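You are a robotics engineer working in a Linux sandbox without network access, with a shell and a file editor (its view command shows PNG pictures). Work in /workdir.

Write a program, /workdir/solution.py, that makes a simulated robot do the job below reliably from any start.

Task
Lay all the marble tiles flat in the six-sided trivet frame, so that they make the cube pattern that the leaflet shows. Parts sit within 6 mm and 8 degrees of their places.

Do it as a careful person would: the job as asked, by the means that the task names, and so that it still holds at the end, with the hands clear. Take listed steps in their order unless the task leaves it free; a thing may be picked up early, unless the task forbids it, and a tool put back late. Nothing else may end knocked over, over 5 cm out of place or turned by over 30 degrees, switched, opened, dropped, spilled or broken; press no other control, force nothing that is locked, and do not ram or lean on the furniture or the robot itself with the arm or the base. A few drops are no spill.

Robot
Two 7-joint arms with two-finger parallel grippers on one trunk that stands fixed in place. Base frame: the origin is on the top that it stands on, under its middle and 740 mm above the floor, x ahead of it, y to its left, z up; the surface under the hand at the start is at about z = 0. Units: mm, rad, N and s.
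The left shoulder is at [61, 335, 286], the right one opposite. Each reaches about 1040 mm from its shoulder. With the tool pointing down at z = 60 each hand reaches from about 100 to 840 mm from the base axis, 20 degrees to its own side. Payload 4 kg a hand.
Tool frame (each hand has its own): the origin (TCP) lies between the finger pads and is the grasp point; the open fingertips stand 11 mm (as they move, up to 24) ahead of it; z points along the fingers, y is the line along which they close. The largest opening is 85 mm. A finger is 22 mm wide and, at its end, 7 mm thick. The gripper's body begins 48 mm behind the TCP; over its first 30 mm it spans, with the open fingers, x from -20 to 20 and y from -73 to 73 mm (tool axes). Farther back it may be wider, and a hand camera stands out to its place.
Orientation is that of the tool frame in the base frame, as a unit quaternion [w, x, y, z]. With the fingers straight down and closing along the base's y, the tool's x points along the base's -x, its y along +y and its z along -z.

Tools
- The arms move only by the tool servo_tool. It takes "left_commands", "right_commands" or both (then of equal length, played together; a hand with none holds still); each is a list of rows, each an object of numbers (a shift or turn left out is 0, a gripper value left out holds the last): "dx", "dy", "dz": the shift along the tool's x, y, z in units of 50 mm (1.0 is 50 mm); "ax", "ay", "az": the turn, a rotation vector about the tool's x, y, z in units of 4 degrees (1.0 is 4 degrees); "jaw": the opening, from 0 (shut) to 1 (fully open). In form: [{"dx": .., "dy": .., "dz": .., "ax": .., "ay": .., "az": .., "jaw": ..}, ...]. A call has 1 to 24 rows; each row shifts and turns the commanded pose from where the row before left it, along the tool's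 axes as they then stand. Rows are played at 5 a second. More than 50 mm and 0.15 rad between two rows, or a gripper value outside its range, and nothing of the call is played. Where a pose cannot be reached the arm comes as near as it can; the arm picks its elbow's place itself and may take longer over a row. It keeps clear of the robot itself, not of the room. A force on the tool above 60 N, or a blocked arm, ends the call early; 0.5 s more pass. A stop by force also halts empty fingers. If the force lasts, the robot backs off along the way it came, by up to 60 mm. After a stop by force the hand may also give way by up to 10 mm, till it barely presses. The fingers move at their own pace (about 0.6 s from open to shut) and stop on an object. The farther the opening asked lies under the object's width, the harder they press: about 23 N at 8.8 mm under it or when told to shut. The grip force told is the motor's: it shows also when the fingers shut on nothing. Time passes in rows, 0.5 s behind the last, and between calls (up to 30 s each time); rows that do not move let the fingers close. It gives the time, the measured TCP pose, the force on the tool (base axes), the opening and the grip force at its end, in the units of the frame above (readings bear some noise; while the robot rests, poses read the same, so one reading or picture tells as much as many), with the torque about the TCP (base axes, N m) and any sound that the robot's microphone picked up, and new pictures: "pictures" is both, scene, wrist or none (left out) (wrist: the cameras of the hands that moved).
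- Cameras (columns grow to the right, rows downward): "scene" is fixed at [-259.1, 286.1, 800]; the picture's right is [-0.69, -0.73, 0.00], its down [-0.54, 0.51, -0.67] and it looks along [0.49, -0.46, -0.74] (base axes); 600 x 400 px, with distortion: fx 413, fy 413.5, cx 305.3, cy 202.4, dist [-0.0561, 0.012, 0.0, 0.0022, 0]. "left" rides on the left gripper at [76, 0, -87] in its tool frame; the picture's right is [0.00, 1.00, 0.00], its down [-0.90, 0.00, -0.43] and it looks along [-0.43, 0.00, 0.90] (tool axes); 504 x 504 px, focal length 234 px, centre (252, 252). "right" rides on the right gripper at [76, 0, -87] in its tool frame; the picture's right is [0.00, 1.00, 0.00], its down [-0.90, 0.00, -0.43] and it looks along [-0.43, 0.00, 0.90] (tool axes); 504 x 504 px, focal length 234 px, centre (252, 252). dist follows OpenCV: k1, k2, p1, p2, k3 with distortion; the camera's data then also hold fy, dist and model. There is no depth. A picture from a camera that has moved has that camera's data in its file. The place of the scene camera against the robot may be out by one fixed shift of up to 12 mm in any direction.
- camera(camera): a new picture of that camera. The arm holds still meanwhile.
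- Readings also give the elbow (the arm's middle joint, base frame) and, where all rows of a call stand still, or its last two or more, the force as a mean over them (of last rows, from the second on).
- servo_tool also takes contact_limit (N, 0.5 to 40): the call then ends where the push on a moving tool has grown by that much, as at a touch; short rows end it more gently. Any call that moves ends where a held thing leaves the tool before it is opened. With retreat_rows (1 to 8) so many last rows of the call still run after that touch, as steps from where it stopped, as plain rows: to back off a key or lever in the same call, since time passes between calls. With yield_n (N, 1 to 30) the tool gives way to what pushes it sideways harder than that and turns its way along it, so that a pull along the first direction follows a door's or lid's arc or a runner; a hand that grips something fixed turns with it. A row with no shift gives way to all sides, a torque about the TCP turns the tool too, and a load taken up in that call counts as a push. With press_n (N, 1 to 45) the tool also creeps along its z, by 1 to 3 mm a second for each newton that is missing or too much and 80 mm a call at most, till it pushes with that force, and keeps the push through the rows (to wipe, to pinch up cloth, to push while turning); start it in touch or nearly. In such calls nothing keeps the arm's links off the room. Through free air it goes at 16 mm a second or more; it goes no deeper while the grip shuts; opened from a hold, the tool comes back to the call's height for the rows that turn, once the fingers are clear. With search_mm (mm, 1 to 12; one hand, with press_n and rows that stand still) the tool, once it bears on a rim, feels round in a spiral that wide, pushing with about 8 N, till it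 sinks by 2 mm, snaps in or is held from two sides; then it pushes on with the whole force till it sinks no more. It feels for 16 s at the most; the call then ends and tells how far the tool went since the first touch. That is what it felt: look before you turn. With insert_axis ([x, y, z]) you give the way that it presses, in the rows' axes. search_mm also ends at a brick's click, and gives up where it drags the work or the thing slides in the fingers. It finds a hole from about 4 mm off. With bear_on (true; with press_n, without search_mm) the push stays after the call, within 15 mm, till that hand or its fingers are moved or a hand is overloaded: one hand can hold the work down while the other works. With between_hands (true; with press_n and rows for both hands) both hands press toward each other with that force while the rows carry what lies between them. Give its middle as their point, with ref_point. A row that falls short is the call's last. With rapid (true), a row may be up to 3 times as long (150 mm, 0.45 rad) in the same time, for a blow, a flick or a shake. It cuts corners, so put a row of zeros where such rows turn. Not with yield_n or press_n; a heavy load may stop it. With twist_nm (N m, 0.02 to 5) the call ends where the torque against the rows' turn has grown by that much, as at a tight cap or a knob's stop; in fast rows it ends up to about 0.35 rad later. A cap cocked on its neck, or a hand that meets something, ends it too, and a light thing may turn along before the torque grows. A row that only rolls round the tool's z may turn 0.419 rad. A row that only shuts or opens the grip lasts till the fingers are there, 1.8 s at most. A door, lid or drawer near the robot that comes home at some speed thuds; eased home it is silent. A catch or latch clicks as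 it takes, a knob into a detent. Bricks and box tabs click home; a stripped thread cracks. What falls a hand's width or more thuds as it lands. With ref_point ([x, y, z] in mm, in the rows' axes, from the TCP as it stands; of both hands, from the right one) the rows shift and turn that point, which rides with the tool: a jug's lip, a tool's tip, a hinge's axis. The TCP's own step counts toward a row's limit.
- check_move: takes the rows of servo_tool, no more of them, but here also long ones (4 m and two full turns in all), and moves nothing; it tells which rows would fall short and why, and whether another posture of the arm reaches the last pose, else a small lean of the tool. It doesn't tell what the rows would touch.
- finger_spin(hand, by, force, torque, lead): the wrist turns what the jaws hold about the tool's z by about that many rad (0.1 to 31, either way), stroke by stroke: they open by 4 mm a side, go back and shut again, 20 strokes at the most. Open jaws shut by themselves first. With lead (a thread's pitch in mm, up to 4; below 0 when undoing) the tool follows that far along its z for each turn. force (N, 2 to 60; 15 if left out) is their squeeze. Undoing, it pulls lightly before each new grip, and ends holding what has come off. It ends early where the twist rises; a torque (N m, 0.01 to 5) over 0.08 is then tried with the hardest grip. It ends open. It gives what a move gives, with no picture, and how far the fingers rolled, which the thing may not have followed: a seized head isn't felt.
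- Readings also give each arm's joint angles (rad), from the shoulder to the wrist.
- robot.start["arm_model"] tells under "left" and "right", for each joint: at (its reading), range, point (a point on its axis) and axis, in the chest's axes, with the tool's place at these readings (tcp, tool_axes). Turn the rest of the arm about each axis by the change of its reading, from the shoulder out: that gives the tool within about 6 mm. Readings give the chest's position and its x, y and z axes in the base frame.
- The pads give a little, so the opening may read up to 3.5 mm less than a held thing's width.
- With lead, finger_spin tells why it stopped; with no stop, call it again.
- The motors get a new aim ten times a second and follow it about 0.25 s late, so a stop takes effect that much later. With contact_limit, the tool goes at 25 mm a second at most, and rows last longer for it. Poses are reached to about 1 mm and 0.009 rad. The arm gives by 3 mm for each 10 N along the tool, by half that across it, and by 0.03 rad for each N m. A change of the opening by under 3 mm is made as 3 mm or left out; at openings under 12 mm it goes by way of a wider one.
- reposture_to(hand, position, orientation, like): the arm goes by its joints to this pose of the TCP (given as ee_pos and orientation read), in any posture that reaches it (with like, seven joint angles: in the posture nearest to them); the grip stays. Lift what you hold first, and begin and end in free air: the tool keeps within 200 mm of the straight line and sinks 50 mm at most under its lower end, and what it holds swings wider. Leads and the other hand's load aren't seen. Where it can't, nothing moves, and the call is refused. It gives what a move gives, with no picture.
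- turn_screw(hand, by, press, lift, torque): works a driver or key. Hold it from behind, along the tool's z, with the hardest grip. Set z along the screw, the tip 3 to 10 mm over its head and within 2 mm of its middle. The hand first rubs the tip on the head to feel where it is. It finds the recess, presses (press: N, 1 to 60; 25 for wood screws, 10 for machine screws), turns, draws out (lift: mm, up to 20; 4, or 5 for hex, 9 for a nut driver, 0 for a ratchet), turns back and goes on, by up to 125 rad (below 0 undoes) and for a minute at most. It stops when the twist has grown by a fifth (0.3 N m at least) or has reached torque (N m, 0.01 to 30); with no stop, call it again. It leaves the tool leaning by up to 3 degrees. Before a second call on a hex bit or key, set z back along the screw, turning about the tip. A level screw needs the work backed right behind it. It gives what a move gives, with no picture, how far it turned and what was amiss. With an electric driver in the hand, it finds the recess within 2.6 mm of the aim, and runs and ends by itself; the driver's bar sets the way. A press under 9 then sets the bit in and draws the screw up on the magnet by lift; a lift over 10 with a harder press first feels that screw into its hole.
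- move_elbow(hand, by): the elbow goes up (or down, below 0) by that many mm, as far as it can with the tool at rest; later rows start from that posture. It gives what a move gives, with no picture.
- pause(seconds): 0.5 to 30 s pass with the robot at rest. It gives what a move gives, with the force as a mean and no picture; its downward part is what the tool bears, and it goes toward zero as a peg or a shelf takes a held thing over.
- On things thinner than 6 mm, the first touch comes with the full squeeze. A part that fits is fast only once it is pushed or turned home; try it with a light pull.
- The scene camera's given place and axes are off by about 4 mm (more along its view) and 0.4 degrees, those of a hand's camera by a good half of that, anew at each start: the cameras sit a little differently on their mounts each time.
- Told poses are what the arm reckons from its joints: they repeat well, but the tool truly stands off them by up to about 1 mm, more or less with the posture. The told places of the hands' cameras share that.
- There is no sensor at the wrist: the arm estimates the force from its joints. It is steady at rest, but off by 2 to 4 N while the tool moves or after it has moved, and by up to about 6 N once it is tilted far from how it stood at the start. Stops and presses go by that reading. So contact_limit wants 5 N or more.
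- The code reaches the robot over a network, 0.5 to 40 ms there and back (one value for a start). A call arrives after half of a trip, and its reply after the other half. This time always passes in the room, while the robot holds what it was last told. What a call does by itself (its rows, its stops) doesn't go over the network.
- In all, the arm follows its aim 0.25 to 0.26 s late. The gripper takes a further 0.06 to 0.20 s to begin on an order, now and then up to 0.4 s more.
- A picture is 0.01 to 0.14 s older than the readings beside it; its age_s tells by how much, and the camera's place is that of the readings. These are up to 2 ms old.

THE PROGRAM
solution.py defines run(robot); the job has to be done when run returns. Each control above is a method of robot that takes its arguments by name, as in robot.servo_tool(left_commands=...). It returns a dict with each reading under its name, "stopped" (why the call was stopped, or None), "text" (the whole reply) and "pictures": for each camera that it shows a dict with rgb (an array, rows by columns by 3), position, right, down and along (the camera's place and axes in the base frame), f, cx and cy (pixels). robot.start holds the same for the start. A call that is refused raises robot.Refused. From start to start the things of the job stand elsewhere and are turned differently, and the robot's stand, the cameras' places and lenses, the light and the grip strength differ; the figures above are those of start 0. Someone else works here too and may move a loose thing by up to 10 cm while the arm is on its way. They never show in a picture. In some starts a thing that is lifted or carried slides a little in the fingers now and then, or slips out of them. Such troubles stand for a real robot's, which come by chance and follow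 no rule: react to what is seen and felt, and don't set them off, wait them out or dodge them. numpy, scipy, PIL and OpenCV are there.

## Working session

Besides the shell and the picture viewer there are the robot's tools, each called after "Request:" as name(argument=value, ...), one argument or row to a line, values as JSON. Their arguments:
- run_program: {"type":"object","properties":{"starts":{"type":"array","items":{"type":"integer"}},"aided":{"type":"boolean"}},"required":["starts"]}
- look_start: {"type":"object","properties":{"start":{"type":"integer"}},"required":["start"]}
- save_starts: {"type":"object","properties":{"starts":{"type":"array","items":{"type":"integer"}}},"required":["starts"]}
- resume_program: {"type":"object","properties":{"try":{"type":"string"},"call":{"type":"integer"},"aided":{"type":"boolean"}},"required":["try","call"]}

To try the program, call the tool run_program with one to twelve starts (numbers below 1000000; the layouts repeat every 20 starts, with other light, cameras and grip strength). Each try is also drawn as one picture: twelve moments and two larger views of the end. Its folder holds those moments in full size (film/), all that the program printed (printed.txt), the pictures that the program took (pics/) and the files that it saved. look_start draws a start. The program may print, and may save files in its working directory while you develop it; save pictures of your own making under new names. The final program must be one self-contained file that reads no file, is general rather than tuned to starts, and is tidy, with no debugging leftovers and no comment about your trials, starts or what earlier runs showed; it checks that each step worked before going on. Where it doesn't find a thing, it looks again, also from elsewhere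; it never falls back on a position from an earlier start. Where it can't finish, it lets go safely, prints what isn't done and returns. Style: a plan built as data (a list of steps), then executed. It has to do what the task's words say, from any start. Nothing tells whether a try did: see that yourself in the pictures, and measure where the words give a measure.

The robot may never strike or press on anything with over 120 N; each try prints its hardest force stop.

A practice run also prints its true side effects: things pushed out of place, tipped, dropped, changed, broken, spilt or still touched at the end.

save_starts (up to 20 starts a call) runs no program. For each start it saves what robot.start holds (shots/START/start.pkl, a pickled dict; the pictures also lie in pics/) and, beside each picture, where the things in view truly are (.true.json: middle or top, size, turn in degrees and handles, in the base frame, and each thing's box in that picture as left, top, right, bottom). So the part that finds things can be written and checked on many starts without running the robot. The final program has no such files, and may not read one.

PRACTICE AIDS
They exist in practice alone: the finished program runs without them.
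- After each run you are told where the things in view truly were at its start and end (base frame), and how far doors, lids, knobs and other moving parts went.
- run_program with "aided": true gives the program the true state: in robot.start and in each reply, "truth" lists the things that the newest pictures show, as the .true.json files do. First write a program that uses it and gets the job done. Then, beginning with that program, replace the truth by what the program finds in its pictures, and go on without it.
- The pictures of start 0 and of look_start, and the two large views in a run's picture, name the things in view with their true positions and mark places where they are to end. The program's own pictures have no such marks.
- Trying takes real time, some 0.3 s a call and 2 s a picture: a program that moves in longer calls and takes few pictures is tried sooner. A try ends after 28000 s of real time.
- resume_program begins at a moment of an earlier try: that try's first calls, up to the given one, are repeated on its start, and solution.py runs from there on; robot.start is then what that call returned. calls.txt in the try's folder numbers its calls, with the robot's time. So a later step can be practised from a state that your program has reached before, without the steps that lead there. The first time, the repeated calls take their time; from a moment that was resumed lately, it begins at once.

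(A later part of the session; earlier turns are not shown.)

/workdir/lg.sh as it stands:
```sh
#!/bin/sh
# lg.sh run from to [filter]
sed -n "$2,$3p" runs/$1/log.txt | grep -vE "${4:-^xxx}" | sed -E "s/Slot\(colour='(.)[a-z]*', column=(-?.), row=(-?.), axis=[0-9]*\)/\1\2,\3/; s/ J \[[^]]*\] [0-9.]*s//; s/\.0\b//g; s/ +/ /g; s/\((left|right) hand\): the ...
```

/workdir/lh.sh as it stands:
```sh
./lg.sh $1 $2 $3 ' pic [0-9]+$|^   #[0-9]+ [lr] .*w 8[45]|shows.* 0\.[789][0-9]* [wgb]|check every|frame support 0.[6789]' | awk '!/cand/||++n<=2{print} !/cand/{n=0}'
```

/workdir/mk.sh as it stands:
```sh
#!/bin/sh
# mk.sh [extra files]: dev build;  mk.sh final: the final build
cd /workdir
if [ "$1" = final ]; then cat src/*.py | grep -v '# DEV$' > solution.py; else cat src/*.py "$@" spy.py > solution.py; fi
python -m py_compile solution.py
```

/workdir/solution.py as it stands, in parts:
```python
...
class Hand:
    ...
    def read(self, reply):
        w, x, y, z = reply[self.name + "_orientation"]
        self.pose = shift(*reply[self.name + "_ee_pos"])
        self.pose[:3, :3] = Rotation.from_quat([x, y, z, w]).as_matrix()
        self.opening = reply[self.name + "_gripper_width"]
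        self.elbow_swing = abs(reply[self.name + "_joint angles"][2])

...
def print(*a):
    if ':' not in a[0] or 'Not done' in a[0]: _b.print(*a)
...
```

Request:
run_program(
  starts=[20,33,34,35,36,37,38,39,42,44,45,49],
  aided=true,
)

```text
start 20: the program ran to its end; ended at 310 s after 204 calls; force stops 0; side effects: none; picture: runs/014_start20/film.png
truly, at the start (base frame, mm): trivet frame middle [260.0, -60.0, 16.0], turned -94.0 degrees; white marble tile middle [244.0, 216.0, 17.0], turned -85.0 degrees; white marble tile middle [244.0, 106.0, 17.0], turned -86.0 degrees; white marble tile middle [319.0, 106.0, 17.0], turned -90.0 degrees; green marble tile middle [165.0, 246.0, 17.0], turned -84.0 degrees; green marble tile middle [184.0, -416.0, 17.0], turned -131.0 degrees; green marble tile middle [164.0, -333.0, 17.0], turned 10.0 degrees; green marble tile middle [333.0, 237.0, 17.0], turned 43.0 degrees; black marble tile middle [286.0, -403.0, 17.0], turned -16.0 degrees; black marble tile middle [155.0, 124.0, 17.0], turned -14.0 degrees; black marble tile middle [141.0, -218.0, 17.0], turned -56.0 degrees; black marble tile middle [320.0, -250.0, 17.0], turned -86.0 degrees; trivet leaflet middle [527.0, -88.0, 133.0], turned -79.0 degrees; second tile board middle [245.0, -305.0, 4.0], turned -90.0 degrees; first tile board middle [244.0, 161.0, 4.0], turned -90.0 degrees
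truly, at the end (base frame, mm): trivet frame middle [260.0, -60.0, 16.0], turned -94.0 degrees; white marble tile middle [258.0, -100.0, 23.0], turned -94.0 degrees; white marble tile middle [194.0, -58.0, 23.0], turned -94.0 degrees; white marble tile middle [264.0, -22.0, 23.0], turned -94.0 degrees; green marble tile middle [227.0, -79.0, 23.0], turned 26.0 degrees; green marble tile middle [231.0, 0.0, 23.0], turned -154.0 degrees; green marble tile middle [290.0, -121.0, 23.0], turned 25.0 degrees; green marble tile middle [296.0, -43.0, 23.0], turned 26.0 degrees; black marble tile middle [293.0, -81.0, 23.0], turned -34.0 degrees; black marble tile middle [228.0, -39.0, 23.0], turned -34.0 degrees; black marble tile middle [222.0, -117.0, 23.0], turned -34.0 degrees; black marble tile middle [299.0, -4.0, 23.0], turned -34.0 degrees; second tile board middle [245.0, -305.0, 4.0], turned -90.0 degrees; first tile board middle [244.0, 161.0, 4.0], turned -90.0 degrees
All tiles lie in the frame in the cube pattern.

start 33: the program ran to its end; ended at 366 s after 238 calls; force stops 0; side effects: none; picture: runs/014_start33/film.png
truly, at the start (base frame, mm): trivet frame middle [280.0, 30.0, 16.0], turned -90.0 degrees; white marble tile middle [297.0, 321.0, 17.0], turned -85.0 degrees; white marble tile middle [298.0, 211.0, 17.0], turned -85.0 degrees; white marble tile middle [373.0, 212.0, 17.0], turned -90.0 degrees; green marble tile middle [222.0, 321.0, 17.0], turned -92.0 degrees; green marble tile middle [186.0, -122.0, 17.0], turned 134.0 degrees; green marble tile middle [189.0, -232.0, 17.0], turned -35.0 degrees; green marble tile middle [378.0, 362.0, 17.0], turned -154.0 degrees; black marble tile middle [281.0,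 -253.0, 17.0], turned -87.0 degrees; black marble tile middle [216.0, 234.0, 17.0], turned 12.0 degrees; black marble tile middle [301.0, -140.0, 17.0], turned -134.0 degrees; black marble tile middle [363.0, -273.0, 17.0], turned -56.0 degrees; trivet leaflet middle [558.0, 67.0, 133.0], turned -98.0 degrees; second tile board middle [278.0, -198.0, 4.0], turned -87.0 degrees; first tile board middle [298.0, 266.0, 4.0], turned -89.0 degrees
truly, at the end (base frame, mm): trivet frame middle [280.0, 30.0, 16.0], turned -90.0 degrees; white marble tile middle [212.0, 29.0, 23.0], turned -90.0 degrees; white marble tile middle [280.0, 68.0, 23.0], turned -90.0 degrees; white marble tile middle [281.0, -10.0, 23.0], turned -90.0 degrees; green marble tile middle [247.0, 11.0, 23.0], turned -150.0 degrees; green marble tile middle [314.0, -29.0, 23.0], turned -150.0 degrees; green marble tile middle [247.0, 89.0, 23.0], turned 29.0 degrees; green marble tile middle [314.0, 50.0, 23.0], turned -150.0 degrees; black marble tile middle [247.0, -28.0, 23.0], turned -31.0 degrees; black marble tile middle [246.0, 50.0, 23.0], turned -30.0 degrees; black marble tile middle [314.0, 88.0, 23.0], turned 150.0 degrees; black marble tile middle [313.0, 10.0, 23.0], turned -30.0 degrees; first tile board middle [298.0, 266.0, 4.0], turned -89.0 degrees; second tile board middle [278.0, -198.0, 4.0], turned -87.0 degrees
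All tiles lie in the frame in the cube pattern.

start 34: the program ran to its end; ended at 440 s after 294 calls; force stops 0; side effects: none; picture: runs/014_start34/film.png
truly, at the start (base frame, mm): trivet frame middle [236.0, 82.0, 16.0], turned -101.0 degrees; white marble tile middle [245.0, 370.0, 17.0], turned -86.0 degrees; white marble tile middle [245.0, 260.0, 17.0], turned -86.0 degrees; white marble tile middle [320.0, 260.0, 17.0], turned -90.0 degrees; green marble tile middle [170.0, 370.0, 17.0], turned -93.0 degrees; green marble tile middle [170.0, -100.0, 17.0], turned -93.0 degrees; green marble tile middle [141.0, -259.0, 17.0], turned -12.0 degrees; green marble tile middle [320.0, 370.0, 17.0], turned -91.0 degrees; black marble tile middle [320.0, -232.0, 17.0], turned -69.0 degrees; black marble tile middle [147.0, 279.0, 17.0], turned 79.0 degrees; black marble tile middle [245.0, -100.0, 17.0], turned -83.0 degrees; black marble tile middle [320.0, -100.0, 17.0], turned -86.0 degrees; trivet leaflet middle [499.0, 106.0, 133.0], turned -90.0 degrees; second tile board middle [245.0, -155.0, 4.0], turned -90.0 degrees; first tile board middle [245.0, 315.0, 4.0], turned -90.0 degrees
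truly, at the end (base frame, mm): trivet frame middle [236.0, 82.0, 16.0], turned -101.0 degrees; white marble tile middle [170.0, 95.0, 23.0], turned -102.0 degrees; white marble tile middle [230.0, 45.0, 23.0], turned -101.0 degrees; white marble tile middle [245.0, 120.0, 23.0], turned -101.0 degrees; green marble tile middle [200.0, 70.0, 23.0], turned -161.0 degrees; green marble tile middle [258.0, 19.0, 23.0], turned 20.0 degrees; green marble tile middle [215.0, 146.0, 23.0], turned -161.0 degrees; green marble tile middle [273.0, 95.0, 23.0], turned 19.0 degrees; black marble tile middle [208.0, 108.0, 23.0], turned -40.0 degrees; black marble tile middle [192.0, 31.0, 23.0], turned 139.0 degrees; black marble tile middle [265.0, 58.0, 23.0], turned -41.0 degrees; black marble tile middle [282.0, 133.0, 23.0], turned -41.0 degrees; first tile board middle [245.0, 315.0, 4.0], turned -90.0 degrees; second tile board middle [245.0, -155.0, 4.0], turned -90.0 degrees
All tiles lie in the frame in the cube pattern.

start 35: the program ran to its end; ended at 301 s after 198 calls; force stops 0; side effects: none; picture: runs/014_start35/film.png
truly, at the start (base frame, mm): trivet frame middle [244.0, 29.0, 16.0], turned -87.0 degrees; white marble tile middle [245.0, 320.0, 17.0], turned -85.0 degrees; white marble tile middle [245.0, 210.0, 17.0], turned -86.0 degrees; white marble tile middle [320.0, 210.0, 17.0], turned -90.0 degrees; green marble tile middle [170.0, 320.0, 17.0], turned -93.0 degrees; green marble tile middle [165.0, -167.0, 17.0], turned -142.0 degrees; green marble tile middle [320.0, -299.0, 17.0], turned -57.0 degrees; green marble tile middle [320.0, 320.0, 17.0], turned -91.0 degrees; black marble tile middle [239.0, -314.0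, 17.0], turned 78.0 degrees; black marble tile middle [157.0, 178.0, 17.0], turned -106.0 degrees; black marble tile middle [246.0, -149.0, 17.0], turned -83.0 degrees; black marble tile middle [321.0, -149.0, 17.0], turned -85.0 degrees; trivet leaflet middle [532.0, 82.0, 133.0], turned -91.0 degrees; second tile board middle [247.0, -204.0, 4.0], turned -90.0 degrees; first tile board middle [245.0, 265.0, 4.0], turned -90.0 degrees
truly, at the end (base frame, mm): trivet frame middle [244.0, 29.0, 16.0], turned -87.0 degrees; white marble tile middle [178.0, 24.0, 23.0], turned -87.0 degrees; white marble tile middle [247.0, -9.0, 23.0], turned -86.0 degrees; white marble tile middle [242.0, 68.0, 23.0], turned -87.0 degrees; green marble tile middle [213.0, 8.0, 23.0], turned 33.0 degrees; green marble tile middle [207.0, 85.0, 23.0], turned -146.0 degrees; green marble tile middle [277.0, 51.0, 23.0], turned 33.0 degrees; green marble tile middle [282.0, -26.0, 23.0], turned -147.0 degrees; black marble tile middle [210.0, 47.0, 23.0], turned 153.0 degrees; black marble tile middle [214.0, -32.0, 23.0], turned -27.0 degrees; black marble tile middle [279.0, 13.0, 23.0], turned -26.0 degrees; black marble tile middle [275.0, 89.0, 23.0], turned -27.0 degrees; first tile board middle [245.0, 265.0, 4.0], turned -90.0 degrees; second tile board middle [247.0, -204.0, 4.0], turned -90.0 degrees
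All tiles lie in the frame in the cube pattern.

start 36: the program ran to its end; ended at 350 s after 234 calls; force stops 0; side effects: none; picture: runs/014_start36/film.png
truly, at the start (base frame, mm): trivet frame middle [227.0, 93.0, 16.0], turned -90.0 degrees; white marble tile middle [236.0, 367.0, 17.0], turned -85.0 degrees; white marble tile middle [236.0, 257.0, 17.0], turned -86.0 degrees; white marble tile middle [309.0, 242.0, 17.0], turned -103.0 degrees; green marble tile middle [161.0, 367.0, 17.0], turned -93.0 degrees; green marble tile middle [133.0, -93.0, 17.0], turned 122.0 degrees; green marble tile middle [320.0, -250.0, 17.0], turned -5.0 degrees; green marble tile middle [335.0, 388.0, 17.0], turned -30.0 degrees; black marble tile middle [159.0, -194.0, 17.0], turned 89.0 degrees; black marble tile middle [161.0, 257.0, 17.0], turned -89.0 degrees; black marble tile middle [242.0, -115.0, 17.0], turned -63.0 degrees; black marble tile middle [320.0, -100.0, 17.0], turned -86.0 degrees; trivet leaflet middle [536.0, 118.0, 133.0], turned -101.0 degrees; second tile board middle [245.0, -155.0, 4.0], turned -90.0 degrees; first tile board middle [236.0, 312.0, 4.0], turned -90.0 degrees
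truly, at the end (base frame, mm): trivet frame middle [227.0, 93.0, 16.0], turned -90.0 degrees; white marble tile middle [160.0, 92.0, 23.0], turned -90.0 degrees; white marble tile middle [227.0, 55.0, 23.0], turned -90.0 degrees; white marble tile middle [227.0, 132.0, 23.0], turned -90.0 degrees; green marble tile middle [194.0, 74.0, 23.0], turned -150.0 degrees; green marble tile middle [192.0, 151.0, 23.0], turned -149.0 degrees; green marble tile middle [260.0, 113.0, 23.0], turned 30.0 degrees; green marble tile middle [260.0, 36.0, 23.0], turned 30.0 degrees; black marble tile middle [194.0, 112.0, 23.0], turned 150.0 degrees; black marble tile middle [194.0, 35.0, 23.0], turned -30.0 degrees; black marble tile middle [260.0, 75.0, 23.0], turned -30.0 degrees; black marble tile middle [260.0, 151.0, 23.0], turned -30.0 degrees; first tile board middle [236.0, 312.0, 4.0], turned -90.0 degrees; second tile board middle [245.0, -155.0, 4.0], turned -90.0 degrees
All tiles lie in the frame in the cube pattern.

start 37: the program ran to its end; ended at 345 s after 251 calls; force stops 0; side effects: none; picture: runs/014_start37/film.png
truly, at the start (base frame, mm): trivet frame middle [364.0, -24.0, 16.0], turned -90.0 degrees; white marble tile middle [345.0, 270.0, 17.0], turned -85.0 degrees; white marble tile middle [345.0, 160.0, 17.0], turned -86.0 degrees; white marble tile middle [420.0, 160.0, 17.0], turned -90.0 degrees; green marble tile middle [270.0, 270.0, 17.0], turned -93.0 degrees; green marble tile middle [254.0, -177.0, 17.0], turned 52.0 degrees; green marble tile middle [301.0, -271.0, 17.0], turned -9.0 degrees; green marble tile middle [441.0, 315.0, 17.0], turned 45.0 degrees; black marble tile middle [416.0, -338.0,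 17.0], turned 127.0 degrees; black marble tile middle [270.0, 160.0, 17.0], turned -89.0 degrees; black marble tile middle [346.0, -186.0, 17.0], turned -84.0 degrees; black marble tile middle [429.0, -177.0, 17.0], turned -66.0 degrees; trivet leaflet middle [665.0, 67.0, 133.0], turned -87.0 degrees; first tile board middle [345.0, 215.0, 4.0], turned -90.0 degrees; second tile board middle [345.0, -241.0, 4.0], turned -91.0 degrees
truly, at the end (base frame, mm): trivet frame middle [364.0, -24.0, 16.0], turned -90.0 degrees; white marble tile middle [297.0, -23.0, 23.0], turned -90.0 degrees; white marble tile middle [364.0, 15.0, 23.0], turned -90.0 degrees; white marble tile middle [364.0, -63.0, 23.0], turned -90.0 degrees; green marble tile middle [329.0, 33.0, 23.0], turned -150.0 degrees; green marble tile middle [397.0, -82.0, 23.0], turned 31.0 degrees; green marble tile middle [398.0, -4.0, 23.0], turned 30.0 degrees; green marble tile middle [330.0, -43.0, 23.0], turned 30.0 degrees; black marble tile middle [397.0, -43.0, 23.0], turned 150.0 degrees; black marble tile middle [330.0, -82.0, 23.0], turned -30.0 degrees; black marble tile middle [331.0, -5.0, 23.0], turned -30.0 degrees; black marble tile middle [397.0, 35.0, 23.0], turned -30.0 degrees; second tile board middle [345.0, -241.0, 4.0], turned -91.0 degrees; first tile board middle [345.0, 215.0, 4.0], turned -90.0 degrees
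truly, parts that move: brown carton left bottom flap turns from 90 (shut) to 0 (open) degrees: 0 at the start, 0 to 0 on the way, 0 at the end
All tiles lie in the frame in the cube pattern.

start 38: the program ran to its end; ended at 311 s after 212 calls; force stops 0; side effects: none; picture: runs/014_start38/film.png
truly, at the start (base frame, mm): trivet frame middle [353.0, 85.0, 16.0], turned -88.0 degrees; white marble tile middle [341.0, 387.0, 17.0], turned -87.0 degrees; white marble tile middle [337.0, 277.0, 17.0], turned -88.0 degrees; white marble tile middle [416.0, 286.0, 17.0], turned -141.0 degrees; green marble tile middle [266.0, 390.0, 17.0], turned -95.0 degrees; green marble tile middle [299.0, -146.0, 17.0], turned -120.0 degrees; green marble tile middle [236.0, -269.0, 17.0], turned -13.0 degrees; green marble tile middle [444.0, 407.0, 17.0], turned 15.0 degrees; black marble tile middle [334.0, -236.0, 17.0], turned -85.0 degrees; black marble tile middle [245.0, 243.0, 17.0], turned 14.0 degrees; black marble tile middle [426.0, -242.0, 17.0], turned 76.0 degrees; black marble tile middle [400.0, -120.0, 17.0], turned -81.0 degrees; second tile board middle [329.0, -181.0, 4.0], turned -85.0 degrees; first tile board middle [339.0, 332.0, 4.0], turned -92.0 degrees; trivet leaflet middle [606.0, 117.0, 133.0], turned -90.0 degrees
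truly, at the end (base frame, mm): trivet frame middle [353.0, 85.0, 16.0], turned -88.0 degrees; white marble tile middle [285.0, 83.0, 23.0], turned -88.0 degrees; white marble tile middle [353.0, 123.0, 23.0], turned -88.0 degrees; white marble tile middle [355.0, 48.0, 23.0], turned 92.0 degrees; green marble tile middle [318.0, 142.0, 23.0], turned -149.0 degrees; green marble tile middle [387.0, 106.0, 23.0], turned -148.0 degrees; green marble tile middle [320.0, 65.0, 23.0], turned 32.0 degrees; green marble tile middle [388.0, 28.0, 23.0], turned 33.0 degrees; black marble tile middle [319.0, 104.0, 23.0], turned -28.0 degrees; black marble tile middle [384.0, 144.0, 23.0], turned -28.0 degrees; black marble tile middle [322.0, 26.0, 23.0], turned 153.0 degrees; black marble tile middle [388.0, 68.0, 23.0], turned -28.0 degrees; first tile board middle [339.0, 332.0, 4.0], turned -92.0 degrees; second tile board middle [329.0, -181.0, 4.0], turned -85.0 degrees
All tiles lie in the frame in the cube pattern.

start 39: the program ran to its end; ended at 304 s after 206 calls; force stops 0; side effects: none; picture: runs/014_start39/film.png
truly, at the start (base frame, mm): trivet frame middle [295.0, -6.0, 16.0], turned -90.0 degrees; white marble tile middle [295.0, 270.0, 17.0], turned -85.0 degrees; white marble tile middle [295.0, 160.0, 17.0], turned -86.0 degrees; white marble tile middle [370.0, 160.0, 17.0], turned -90.0 degrees; green marble tile middle [215.0, 288.0, 17.0], turned -171.0 degrees; green marble tile middle [195.0, -357.0, 17.0], turned 119.0 degrees; green marble tile middle [393.0, 247.0, 17.0], turned 175.0 degrees; black marble tile middle [317.0, -359.0, 17.0], turned -87.0 degrees; black marble tile middle [220.0, 160.0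, 17.0], turned -89.0 degrees; black marble tile middle [385.0, -317.0, 17.0], turned -176.0 degrees; black marble tile middle [361.0, -175.0, 17.0], turned -11.0 degrees; trivet leaflet middle [571.0, -40.0, 133.0], turned -99.0 degrees; first tile board middle [295.0, 215.0, 4.0], turned -90.0 degrees; second tile board middle [294.0, -270.0, 4.0], turned -86.0 degrees
truly, at the end (base frame, mm): trivet frame middle [295.0, -6.0, 16.0], turned -90.0 degrees; white marble tile middle [228.0, -7.0, 23.0], turned -89.0 degrees; white marble tile middle [295.0, 32.0, 23.0], turned -89.0 degrees; white marble tile middle [296.0, -45.0, 23.0], turned -89.0 degrees; green marble tile middle [261.0, 51.0, 23.0], turned -149.0 degrees; green marble tile middle [329.0, -64.0, 23.0], turned 30.0 degrees; green marble tile middle [262.0, -26.0, 23.0], turned 30.0 degrees; green marble tile middle [328.0, 13.0, 23.0], turned -150.0 degrees; black marble tile middle [261.0, 13.0, 23.0], turned -30.0 degrees; black marble tile middle [262.0, -64.0, 23.0], turned -30.0 degrees; black marble tile middle [329.0, -25.0, 23.0], turned 151.0 degrees; black marble tile middle [327.0, 52.0, 23.0], turned -29.0 degrees; second tile board middle [294.0, -270.0, 4.0], turned -86.0 degrees; first tile board middle [295.0, 215.0, 4.0], turned -90.0 degrees
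All tiles lie in the frame in the cube pattern.

start 42: the program ran to its end; ended at 298 s after 198 calls; force stops 0; side effects: none; picture: runs/014_start42/film.png
truly, at the start (base frame, mm): trivet frame middle [345.0, 80.0, 16.0], turned -84.0 degrees; white marble tile middle [347.0, 382.0, 17.0], turned -87.0 degrees; white marble tile middle [344.0, 272.0, 17.0], turned -88.0 degrees; white marble tile middle [419.0, 270.0, 17.0], turned -92.0 degrees; green marble tile middle [275.0, 418.0, 17.0], turned -75.0 degrees; green marble tile middle [249.0, -134.0, 17.0], turned 177.0 degrees; green marble tile middle [264.0, -214.0, 17.0], turned -93.0 degrees; green marble tile middle [446.0, 368.0, 17.0], turned 26.0 degrees; black marble tile middle [339.0, -214.0, 17.0], turned -90.0 degrees; black marble tile middle [262.0, 246.0, 17.0], turned -76.0 degrees; black marble tile middle [422.0, -194.0, 17.0], turned -80.0 degrees; black marble tile middle [366.0, -105.0, 17.0], turned 22.0 degrees; trivet leaflet middle [617.0, 109.0, 133.0], turned -87.0 degrees; second tile board middle [339.0, -159.0, 4.0], turned -90.0 degrees; first tile board middle [345.0, 327.0, 4.0], turned -92.0 degrees
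truly, at the end (base frame, mm): trivet frame middle [345.0, 80.0, 16.0], turned -84.0 degrees; white marble tile middle [279.0, 73.0, 23.0], turned -83.0 degrees; white marble tile middle [342.0, 120.0, 23.0], turned -84.0 degrees; white marble tile middle [350.0, 42.0, 23.0], turned -84.0 degrees; green marble tile middle [315.0, 58.0, 23.0], turned -144.0 degrees; green marble tile middle [307.0, 136.0, 23.0], turned -144.0 degrees; green marble tile middle [385.0, 26.0, 23.0], turned 37.0 degrees; green marble tile middle [377.0, 104.0, 23.0], turned 37.0 degrees; black marble tile middle [380.0, 65.0, 23.0], turned -24.0 degrees; black marble tile middle [318.0, 20.0, 23.0], turned -24.0 degrees; black marble tile middle [310.0, 96.0, 23.0], turned -24.0 degrees; black marble tile middle [372.0, 142.0, 23.0], turned -24.0 degrees; first tile board middle [345.0, 327.0, 4.0], turned -92.0 degrees; second tile board middle [339.0, -159.0, 4.0], turned -90.0 degrees
All tiles lie in the frame in the cube pattern.

start 44: the program ran to its end; ended at 397 s after 260 calls; force stops 0; side effects: none; picture: runs/014_start44/film.png
truly, at the start (base frame, mm): trivet frame middle [325.0, 37.0, 16.0], turned 3.0 degrees; white marble tile middle [285.0, 307.0, 17.0], turned 92.0 degrees; white marble tile middle [276.0, 208.0, 17.0], turned 97.0 degrees; white marble tile middle [370.0, 210.0, 17.0], turned -90.0 degrees; green marble tile middle [220.0, 320.0, 17.0], turned -93.0 degrees; green marble tile middle [200.0, -110.0, 17.0], turned 17.0 degrees; green marble tile middle [178.0, -256.0, 16.0], turned 135.0 degrees; green marble tile middle [370.0, 320.0, 17.0], turned -91.0 degrees; black marble tile middle [343.0, -271.0, 17.0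], turned 37.0 degrees; black marble tile middle [185.0, 243.0, 17.0], turned -171.0 degrees; black marble tile middle [295.0, -150.0, 17.0], turned -83.0 degrees; black marble tile middle [370.0, -150.0, 17.0], turned -86.0 degrees; trivet leaflet middle [564.0, 57.0, 133.0], turned -92.0 degrees; second tile board middle [295.0, -205.0, 4.0], turned -90.0 degrees; first tile board middle [295.0, 265.0, 4.0], turned -90.0 degrees
truly, at the end (base frame, mm): trivet frame middle [325.0, 37.0, 16.0], turned 3.0 degrees; white marble tile middle [328.0, -29.0, 23.0], turned 2.0 degrees; white marble tile middle [363.0, 39.0, 23.0], turned 3.0 degrees; white marble tile middle [287.0, 36.0, 23.0], turned -177.0 degrees; green marble tile middle [269.0, 1.0, 23.0], turned -57.0 degrees; green marble tile middle [382.0, 73.0, 23.0], turned -57.0 degrees; green marble tile middle [346.0, 5.0, 23.0], turned 123.0 degrees; green marble tile middle [305.0, 70.0, 23.0], turned -58.0 degrees; black marble tile middle [307.0, 3.0, 23.0], turned 63.0 degrees; black marble tile middle [385.0, 7.0, 23.0], turned -117.0 degrees; black marble tile middle [266.0, 68.0, 23.0], turned -117.0 degrees; black marble tile middle [343.0, 71.0, 23.0], turned -117.0 degrees; first tile board middle [295.0, 265.0, 4.0], turned -90.0 degrees; second tile board middle [295.0, -205.0, 4.0], turned -90.0 degrees
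All tiles lie in the frame in the cube pattern.

start 45: the program ran to its end; ended at 496 s after 317 calls; force stops 0; side effects: none; picture: runs/014_start45/film.png
truly, at the start (base frame, mm): trivet frame middle [189.0, 75.0, 16.0], turned 178.0 degrees; white marble tile middle [245.0, 370.0, 17.0], turned -86.0 degrees; white marble tile middle [245.0, 260.0, 17.0], turned -86.0 degrees; white marble tile middle [320.0, 260.0, 17.0], turned -90.0 degrees; green marble tile middle [170.0, 370.0, 17.0], turned -93.0 degrees; green marble tile middle [166.0, -120.0, 17.0], turned -23.0 degrees; green marble tile middle [158.0, -233.0, 17.0], turned -84.0 degrees; green marble tile middle [332.0, 398.0, 17.0], turned 118.0 degrees; black marble tile middle [249.0, -183.0, 17.0], turned 83.0 degrees; black marble tile middle [170.0, 260.0, 17.0], turned -89.0 degrees; black marble tile middle [343.0, -193.0, 17.0], turned -7.0 degrees; black marble tile middle [320.0, -100.0, 17.0], turned -86.0 degrees; trivet leaflet middle [533.0, 152.0, 133.0], turned -97.0 degrees; second tile board middle [245.0, -155.0, 4.0], turned -90.0 degrees; first tile board middle [245.0, 315.0, 4.0], turned -90.0 degrees
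truly, at the end (base frame, mm): trivet frame middle [189.0, 75.0, 16.0], turned 178.0 degrees; white marble tile middle [192.0, 142.0, 23.0], turned -2.0 degrees; white marble tile middle [226.0, 73.0, 23.0], turned -2.0 degrees; white marble tile middle [151.0, 76.0, 23.0], turned -2.0 degrees; green marble tile middle [171.0, 109.0, 23.0], turned 118.0 degrees; green marble tile middle [130.0, 43.0, 23.0], turned -62.0 degrees; green marble tile middle [248.0, 106.0, 23.0], turned -61.0 degrees; green marble tile middle [207.0, 39.0, 23.0], turned 118.0 degrees; black marble tile middle [210.0, 107.0, 23.0], turned 58.0 degrees; black marble tile middle [132.0, 112.0, 23.0], turned -123.0 degrees; black marble tile middle [169.0, 42.0, 23.0], turned 58.0 degrees; black marble tile middle [246.0, 39.0, 23.0], turned -123.0 degrees; first tile board middle [245.0, 315.0, 4.0], turned -90.0 degrees; second tile board middle [245.0, -155.0, 4.0], turned -90.0 degrees
All tiles lie in the frame in the cube pattern.

start 49: the program ran to its end; ended at 294 s after 207 calls; force stops 0; side effects: none; picture: runs/014_start49/film.png
truly, at the start (base frame, mm): trivet frame middle [330.0, 30.0, 16.0], turned -90.0 degrees; white marble tile middle [343.0, 334.0, 17.0], turned -84.0 degrees; white marble tile middle [330.0, 247.0, 17.0], turned 92.0 degrees; white marble tile middle [420.0, 226.0, 17.0], turned -89.0 degrees; green marble tile middle [272.0, 374.0, 17.0], turned -75.0 degrees; green marble tile middle [244.0, -114.0, 17.0], turned -37.0 degrees; green marble tile middle [288.0, -319.0, 17.0], turned -43.0 degrees; green marble tile middle [446.0, 320.0, 17.0], turned 6.0 degrees; black marble tile middle [394.0, -291.0, 17.0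], turned 60.0 degrees; black marble tile middle [269.0, 263.0, 17.0], turned -91.0 degrees; black marble tile middle [322.0, -225.0, 17.0], turned 91.0 degrees; black marble tile middle [418.0, -151.0, 17.0], turned -85.0 degrees; trivet leaflet middle [594.0, 38.0, 133.0], turned -96.0 degrees; second tile board middle [344.0, -206.0, 4.0], turned -89.0 degrees; first tile board middle [344.0, 279.0, 4.0], turned -89.0 degrees
truly, at the end (base frame, mm): trivet frame middle [330.0, 30.0, 16.0], turned -90.0 degrees; white marble tile middle [262.0, 31.0, 23.0], turned -90.0 degrees; white marble tile middle [330.0, 69.0, 23.0], turned 90.0 degrees; white marble tile middle [331.0, -9.0, 23.0], turned -90.0 degrees; green marble tile middle [297.0, 89.0, 23.0], turned -150.0 degrees; green marble tile middle [365.0, -28.0, 23.0], turned -150.0 degrees; green marble tile middle [297.0, 11.0, 23.0], turned 30.0 degrees; green marble tile middle [363.0, 50.0, 23.0], turned 31.0 degrees; black marble tile middle [296.0, -28.0, 23.0], turned 150.0 degrees; black marble tile middle [297.0, 49.0, 23.0], turned -30.0 degrees; black marble tile middle [363.0, 12.0, 23.0], turned 150.0 degrees; black marble tile middle [364.0, 89.0, 23.0], turned -30.0 degrees; first tile board middle [344.0, 279.0, 4.0], turned -89.0 degrees; second tile board middle [344.0, -206.0, 4.0], turned -89.0 degrees
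All tiles lie in the frame in the cube pattern.
```

```bash
cd /workdir; python ev.py 014 8; grep -c " held " runs/014*/log.txt | sed 's/.*start//; s/.log.txt//' | tr '\n' ' '; grep -c "force on the tool changed" runs/014*/log.txt | sed 's/.*start//; s/.log.txt//' | tr '\n' ' '; grep -hE "^   #[0-9]+ [lr] " runs/014*/log.txt | sed -E 's/.*\] [0-9.]+s//' | grep -v '^ *$' | sed -E 's/[0-9.]+/N/g' | cut -c1-110 | sort | uniq -c | sort -rn | head
```

```text
014_start20 |inj |0 |slips |0
014_start33 |inj |0 |slips |2 |  [77]g-1,1: P slip push P 
014_start34 |inj |0 |slips |2 |  [80]g-1,1: P !gone P  |  [353]g1,-1: P put P  |  [406]b3,-1: P put P 
014_start35 |inj |0 |slips |0
014_start36 |inj |0 |slips |0 |  [58]b-3,1: P !gone P  |  [289]g1,-1: P put P 
014_start37 |inj |0 |slips |3 |  [78]g-1,1: P slip P slip P 
014_start38 |inj |0 |slips |0 |  [79]g-1,1: P !gone P 
014_start39 |inj |0 |slips |0
014_start42 |inj |0 |slips |1
014_start44 |inj |0 |slips |2 |  [153]w-2,0: P !gone P slip P  |  [343]g1,-1: P17 put P 
014_start45 |inj |0 |slips |5 |  [386]g1,-1: P put P slip P 
014_start49 |inj |0 |slips |0
20:23 33:23 34:26 35:22 36:24 37:27 38:22 39:22 42:21 44:24 45:27 49:24 20:0 33:0 34:2 35:0 36:1 37:0 38:0 39:0 42:0 44:1 45:1 49:0       9  stopped in row N (left hand): the held thing left the tool; the commanded pose is now the measured one
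      7  stopped in row N (right hand): the held thing left the tool; the commanded pose is now the measured one
      5  stopped in row N (left hand): the force on the tool changed by as much as was asked; the commanded pose now l
```

```bash
cd /workdir && grep -n -B3 -A1 "force on the tool changed" runs/014*/log.txt | grep -E "PUT|changed|PUSH" | sed -E 's/ J \[.*//; s/.*start//' | cut -c1-120; sh lh.sh 014_start33 77 125; sh lh.sh 014_start34 353 385
```

```text
34/log.txt-368-PUT DOWN [ 253. -198.   29.] -35
34/log.txt:371:   #215 l 333.5 [253.9, -197.9, 36.7] F [-2.8, 0.3, 2.2] w 38.0
34/log.txt-423-PUT DOWN [ 256. -198.   29.] -35
34/log.txt:425:   #250 l 376.2 [256.1, -197.1, 36.1] F [-3.4, 1.4, 1.8] w 38.0
36/log.txt-304-PUT DOWN [ 253. -198.   29.] -35
36/log.txt:307:   #177 l 270.0 [252.2, -197.8, 37.4] F [-0.5, 0.8, 1.8] w 37.9
44/log.txt-356-PUT DOWN [ 251. -224.   29.] -29
44/log.txt:358:   #206 l 327.4 [251.0, -224.3, 37.5] F [0.0, 0.1, 3.4] w 37.9
45/log.txt-401-PUT DOWN [341.  10.  29.] -35
45/log.txt:403:   #243 l 390.3 [341.4, 10.6, 31.9] F [1.3, 0.0, 1.3] w 38.0
FILL g-1,1
PICK green [376.4 361.9 17.1] tilt 0 left cost 0.1 open 54 lean 0 True
 #45 l 97.8 [376 363.1 102.5] F [-0.5 1.1 -1.2] w 54.3
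 confirm [ 0.7 -0.2 -0.1 0. -0. -0.1] 0.86
 #47 l 99.6 [377.8 361.6 63.2] F [0 -0.1 -1.9] w 54.3
 #48 l 101.3 [376.5 361.7 43.2] F [-0.3 1.2 -1.7] w 54.3
 confirm [-0.3 -0.1 -0.1 0. -0. -0.5] 0.89
 #50 l 103 [377.2 362.2 42.9] F [0.1 0.2 -1.1] w 38.1
 #51 l 106.3 [314.7 82.5 74.7] F [-0.2 1.1 -1.7] w 0 stopped in row 15 (left hand): the held thing left the tool; the commanded pose is now the measur
MISHAP lay tile 2 (green) the tile slipped out of the fingers
look around [315. 83.]
 #52 l 108.2 [314.9 82.7 110] F [0 0.7 -2.3] w 0
 #54 pic 15 ('green' [323 134 9] -153 0) ('black' [313 84 23] 147 0)
 cand [320.9 134.3 9. ] 0 0.55 0.77 green [0.42 1. 0. ]
 cand [320.9 134.3 9. ] 0 0.55 0.77 green [0.42 1. 0. ]
stock 1 [('white' [298 211 17]) ('white' [372 212 17]) ('green' [321 134 9])] Counter()
FILL g-1,1
PUSH [311.7 83.7 23.1] [ 1.6 -4.6 0. 0. 0. -2.9]
 #62 l 127.5 [315.2 54.8 70.9] F [0.7 0.7 -1.2] w 0
 #63 l 129.2 [315.6 55 50.6] F [0.6 0.8 -0.6] w 0
 #64 l 130.8 [317.5 62.5 50.1] F [0.2 -0.8 -1.1] w 0
 #65 l 131.5 [317.2 60.2 50.3] F [-0.5 1.2 -1.3] w 0
 #66 l 132.9 [317.5 60.4 110.2] F [0.4 0 -1.3] w 0
look around [312. 84.]
FILL g1,-1
 #203 check right hand would fall short: row 11 12 13 14 (row 11: the arm would meet the robot's body; short by 37 mm and 0.087 rad; another posture o
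 #204 check right hand would fall short: row 6 7 8 9 10 11 12 13 14 15 16 17 18 (row 6: the arm would meet the robot's body; short by 37 mm and 0.087 
PICK green [170.4 370. 16.9] tilt 0 left cost 4 open 54 lean 35 False
 #206 l 319.7 [185 390.5 94.3] F [-3.4 -0.2 1.3] w 54
 confirm [-0.7 0.9 0.2 0. 0. 0.7] 0.85
 #208 l 320.7 [183.7 390.9 52.7] F [-3.2 -1.1 2] w 54
 #209 l 322.2 [177.8 380.9 37.2] F [-2.7 0.8 0.5] w 54
 confirm [ 0.5 -0.6 0.1 0. 0. -0.8] 0.74
 #211 l 323.4 [177.9 380.9 37.3] F [-2.6 0.5 0.9] w 38
PUT DOWN [ 253. -198. 29.] -35
 #213 l 329.8 [247.2 -147.6 68] F [-3.6 1.2 -1.3] w 38
 #214 l 330.8 [253.9 -197.2 67.5] F [-3.3 2.5 -1] w 38
 #215 l 333.5 [253.9 -197.9 36.7] F [-2.8 0.3 2.2] w 38 stopped in row 11 TOUCH
 #216 l 334.4 [253.9 -197.9 36.6] F [-2.8 0.3 1.7] w 44.9
 #217 l 336 [267.8 -195.2 110.1] F [-3.2 0.1 0.1] w 44.9
FILL g1,-1
PICK green [ 240.5 -199.9 16.6] tilt 0 left cost 1.3 open 54 lean 12 True
 #219 l 337.7 [250.3 -198.8 101.9] F [-2.4 1.4 0] w 54
 #220 pic 68 ('green' [241 -200 17] -141 0)
 confirm [-0. -0.4 0.4 -0.3 0.1 0.6] 0.8
 #221 l 338.7 [250.1 -198.7 62.1] F [-2.1 0.6 0.7] w 54
 #222 l 340.4 [245.9 -198.9 41.7] F [-2.5 1.2 1.7] w 54
 confirm [ 0.3 0. 0.1 0. 0. -0.4] 0.81
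 #224 l 341.8 [246.1 -199.4 42.2] F [-2 1.3 1.1] w 38
 #225 l 345.1 [201.7 66.1 73.6] F [-2.4 0.1 -1.3] w 38
```

```bash
cd /workdir && ./mk.sh final && cat > lint.py <<'E'
import ast,re,collections
src=open('/workdir/solution.py').read(); tree=ast.parse(src)
words=collections.Counter()
for n in ast.walk(tree):
    if isinstance(n,ast.Name) and isinstance(n.ctx,ast.Load): words[n.id]+=1
    if isinstance(n,ast.Attribute) and isinstance(n.ctx,ast.Load): words[n.attr]+=1
for n in ast.walk(tree):
    names=[]
    if isinstance(n,(ast.FunctionDef,ast.ClassDef)): names=[n.name]
    if isinstance(n,(ast.Import,ast.ImportFrom)): names=[a.asname or a.name for a in n.names]
    if isinstance(n,ast.Name) and isinstance(n.ctx,ast.Store): names=[n.id]
    if isinstance(n,ast.Attribute) and isinstance(n.ctx,ast.Store): names=[n.attr]
    for m in names:
        if not words[m] and not m.startswith('_'): print('unused',m,n.lineno)
    if isinstance(n,ast.FunctionDef):
        used={x.id for x in ast.walk(n) if isinstance(x,ast.Name) and isinstance(x.ctx,ast.Load)}
        for m in {a.arg for a in n.args.args}|{x.id for x in ast.walk(n) if isinstance(x,ast.Name) and isinstance(x.ctx,ast.Store)}:
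            if m not in used and m!='_': print('unused local',n.name,m)
for i,l in enumerate(src.split('\n'),1):
    if len(l)>120: print(i,l)
E
python lint.py
```

```text
55     return poses[:, :3].astype(np.float32).swapaxes(0, 1) @ np.vstack([points.T, np.ones(len(points))]).astype(np.float32)
154     """How high some solids stand over the table, on a grid of 1 mm; the margin widens them or, below 0, narrows them."""
251 LEAFLET_OUTLINE = Outline.of([((0, -205, 0), (0, 205, 0), (UP, UP))] + [((5, y, 0), (200, y, 0), (UP, UP)) for y in (210, -210)],
266         return shift(self.column * pitch * np.sqrt(3) / 4, self.row * pitch * 0.75, FLOOR_TOP + TILE_HEIGHT / 2) @ turn(z=self.axis)
339             over, beside = (np.linalg.norm(cv2.filter2D(float(x) * dx + float(y) * dy, -1, stroke / stroke.sum()), axis=2)
370         places = offsets[2:-2] + 0.25 * (after - before) / np.maximum(2 * here - before - after, np.abs(after - before) + 1e-6)
382             moved = np.array([view.project(carry(pose @ motion(step), outline.middles[shown])) for step in np.eye(6) / 10])
426     told[:3, :3] = Rotation.from_matrix(np.column_stack([picture[axis] for axis in ("right", "down", "along")])).as_matrix()
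476             shown &= np.logical_or(*(eyes @ face.T > (face * outline.middles).sum(1) + 10 for face in outline.faces.swapaxes(0, 1)))
521         return motions(np.c_[self.rng.uniform(*area, (count, 2)), np.zeros((count, 3)), self.rng.uniform(0, 360, count)])
524         """Poses of a tile in an area: flat, leaning by up to that angle and, if that is a right angle, on one of its sides."""
529         poses = poses @ motions(np.c_[np.zeros((count, 3)), (toward(axes) * steepest * kinds.clip(0, 1) ** 1.5).T, np.zeros(count)])
536         return self.climb(poses, lambda tried, width: self.tile_rating(tried, colours, width), (3, 2.5, 2.5, 6, 4, 6), 400)
540     """A shine makes any marble look white, so it takes several views, and the one that shows most green or black decides."""
558     return -TILE_SOLID.at(first).distance(carry(second, np.vstack([TILE_SKIN * [1, 1, share] for share in (1, 0.5, 0)]))).min()
565     tops = [solid.top for solid in solids if solid.bottom < pose[2, 3] and solid.distance(underside + solid.top * UP).min() < 0]
578     best = max((fit(outline, flat, views, (doubt, doubt, 0.2, 0.1, 0.1, 3), blockers) for outline in outlines), key=lambda found: found[1])
583     """The tiles in some zones apart from the known solids, the clearest first; least tells how clear a tile has to be."""
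591             tile = Tile(colour_of(pose, views, near(solids, guess), np.interp(rating + support, (1.0, 1.2), (0.8, 0.35))), pose)
604     poses, _ = search.climb(search.scatter(area, 0.5), lambda tried, width: search.edge_rating(tried, RIM_TOP_OUTLINE, width),
616     poses, _ = search.climb(poses[poses[:, 0, 0] > 0.85], lambda tried, width: search.edge_rating(tried, LEAFLET_OUTLINE, width),
634 POSTS = np.array([(60, 330), (0, 0), (60, -330)])                   # the left shoulder, the trunk and the right shoulder
710         poses = [self.within_reach(tool_at(*way[:4]) @ turn(*way[4:])) for way in np.linspace(*ends, count + 1)[1:-1]] + [goal]
755         self.read(self.robot.reposture_to(hand=self.name, position=position.tolist(), orientation=[0, 1, 0, 0], like=READY_JOINTS))
833     offsets = np.array([(x, 0, -z - TIP, 0, 0, 0) for x in (0, 4, -4, 8, -8, 12, -12) for z in (-5, -2, 0, 1, 2, 3, 4, 5, 7, 9)])
841             area = 2 * np.all([TILE_SOLID.distance(np.dstack(carry_all(tools, points))) < 0 for points in pads], 0).sum(1)
843             hold = 6 * ramp(area - 40 * (tilt(pose) > 5), 130, -5) + 0.05 * np.abs(offsets[:, 0]) + ramp(depth, 6, 10) + 0.02 * depth
844             costs = np.array([np.where((area >= 30) & (headroom(terrain, pose @ tools, opening, TILE_WIDTH) > 1), hold + cost, np.inf)
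855     ring = np.array([(*(centre + radius * toward(angle)), RIM_TOP) for radius in (30, 60, 110) for angle in range(0, 360, 45)])
864             options.append([min(hand.strain(pose), 50) + 12 * unseen + np.linalg.norm(sight) / 70, pose, sight[:2] / sight[2]])
918         return Counter({colour: len(self.open_slots(colour)) for colour in COLOURS}) - Counter(tile.colour for tile in self.loose)
930         return min(poses, key=lambda pose: sum(np.exp(-solid.distance(carry(pose, tile_grid(0.93, 7, 0))).min()) for solid in neighbours))
939         """The arm's readings are a little off in each posture; this shifts the views so that they agree about the frame."""
967         return apart(tile.pose, place) < 25 and abs(wrap(heading(tile.pose) - heading(place), 180)) < 32 and tile.solid.bottom < RIM_TOP - 2
1128         """A tile, a grip on it and which way round it goes into the slot; None for that if it has to be set down first."""
1135         easiest, beside_slot = min((pick[0] for pick in picks), default=0), Terrain(table.frame_solids(table.frame) + table.leaflet, 2)
1173         self.held = Tile(tile.colour, shift(along, 0, down + TIP) @ turn(y=pitch) @ shift(z=-TIP) @ np.linalg.inv(grip.tool))
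1207         fits = [fit(TILE_OUTLINE.at(in_pads), pads, [view], (4, 0.4, down, 0.3, pitch, 0.4), near(self.table.solids(), pads))
1228         last = max(1.0, 1.2 - headroom(Terrain(self.table.frame_solids(frame), 2), [place @ tool], RELEASE_OPENING, TILE_WIDTH)[0])
1231             (self.table.entry(slot), over_rim, SLOW), (snug, over_rim, CREEP), (snug, max(last, 7), SLOW), (place, last, CREEP))]
1241             self.bring((at_height(legs[0][0], hand.aim[2, 3]), SLOW), *[(stray @ pose, pace) for pose, pace in legs], contact_limit=10)
1270                             + min(other.strain(tool_at(*spot[:2, 3], 40, other.outward(spot[:2, 3]))) for other in self.hands),
1310                     options += [(3 * rank - 3 * square + abs(along - 5) / 8 + hand.strain(start) + self.reluctance(start),
1356         poses = self.plan_push(tile, [shift(*18 * toward(angle)) @ level for angle in self.rng.permutation(range(0, 360, 15))])
1377         tiles = [tile for tile in tiles if not table.lying_on(tile)] or [other for tile in tiles for other in table.lying_on(tile)]
```

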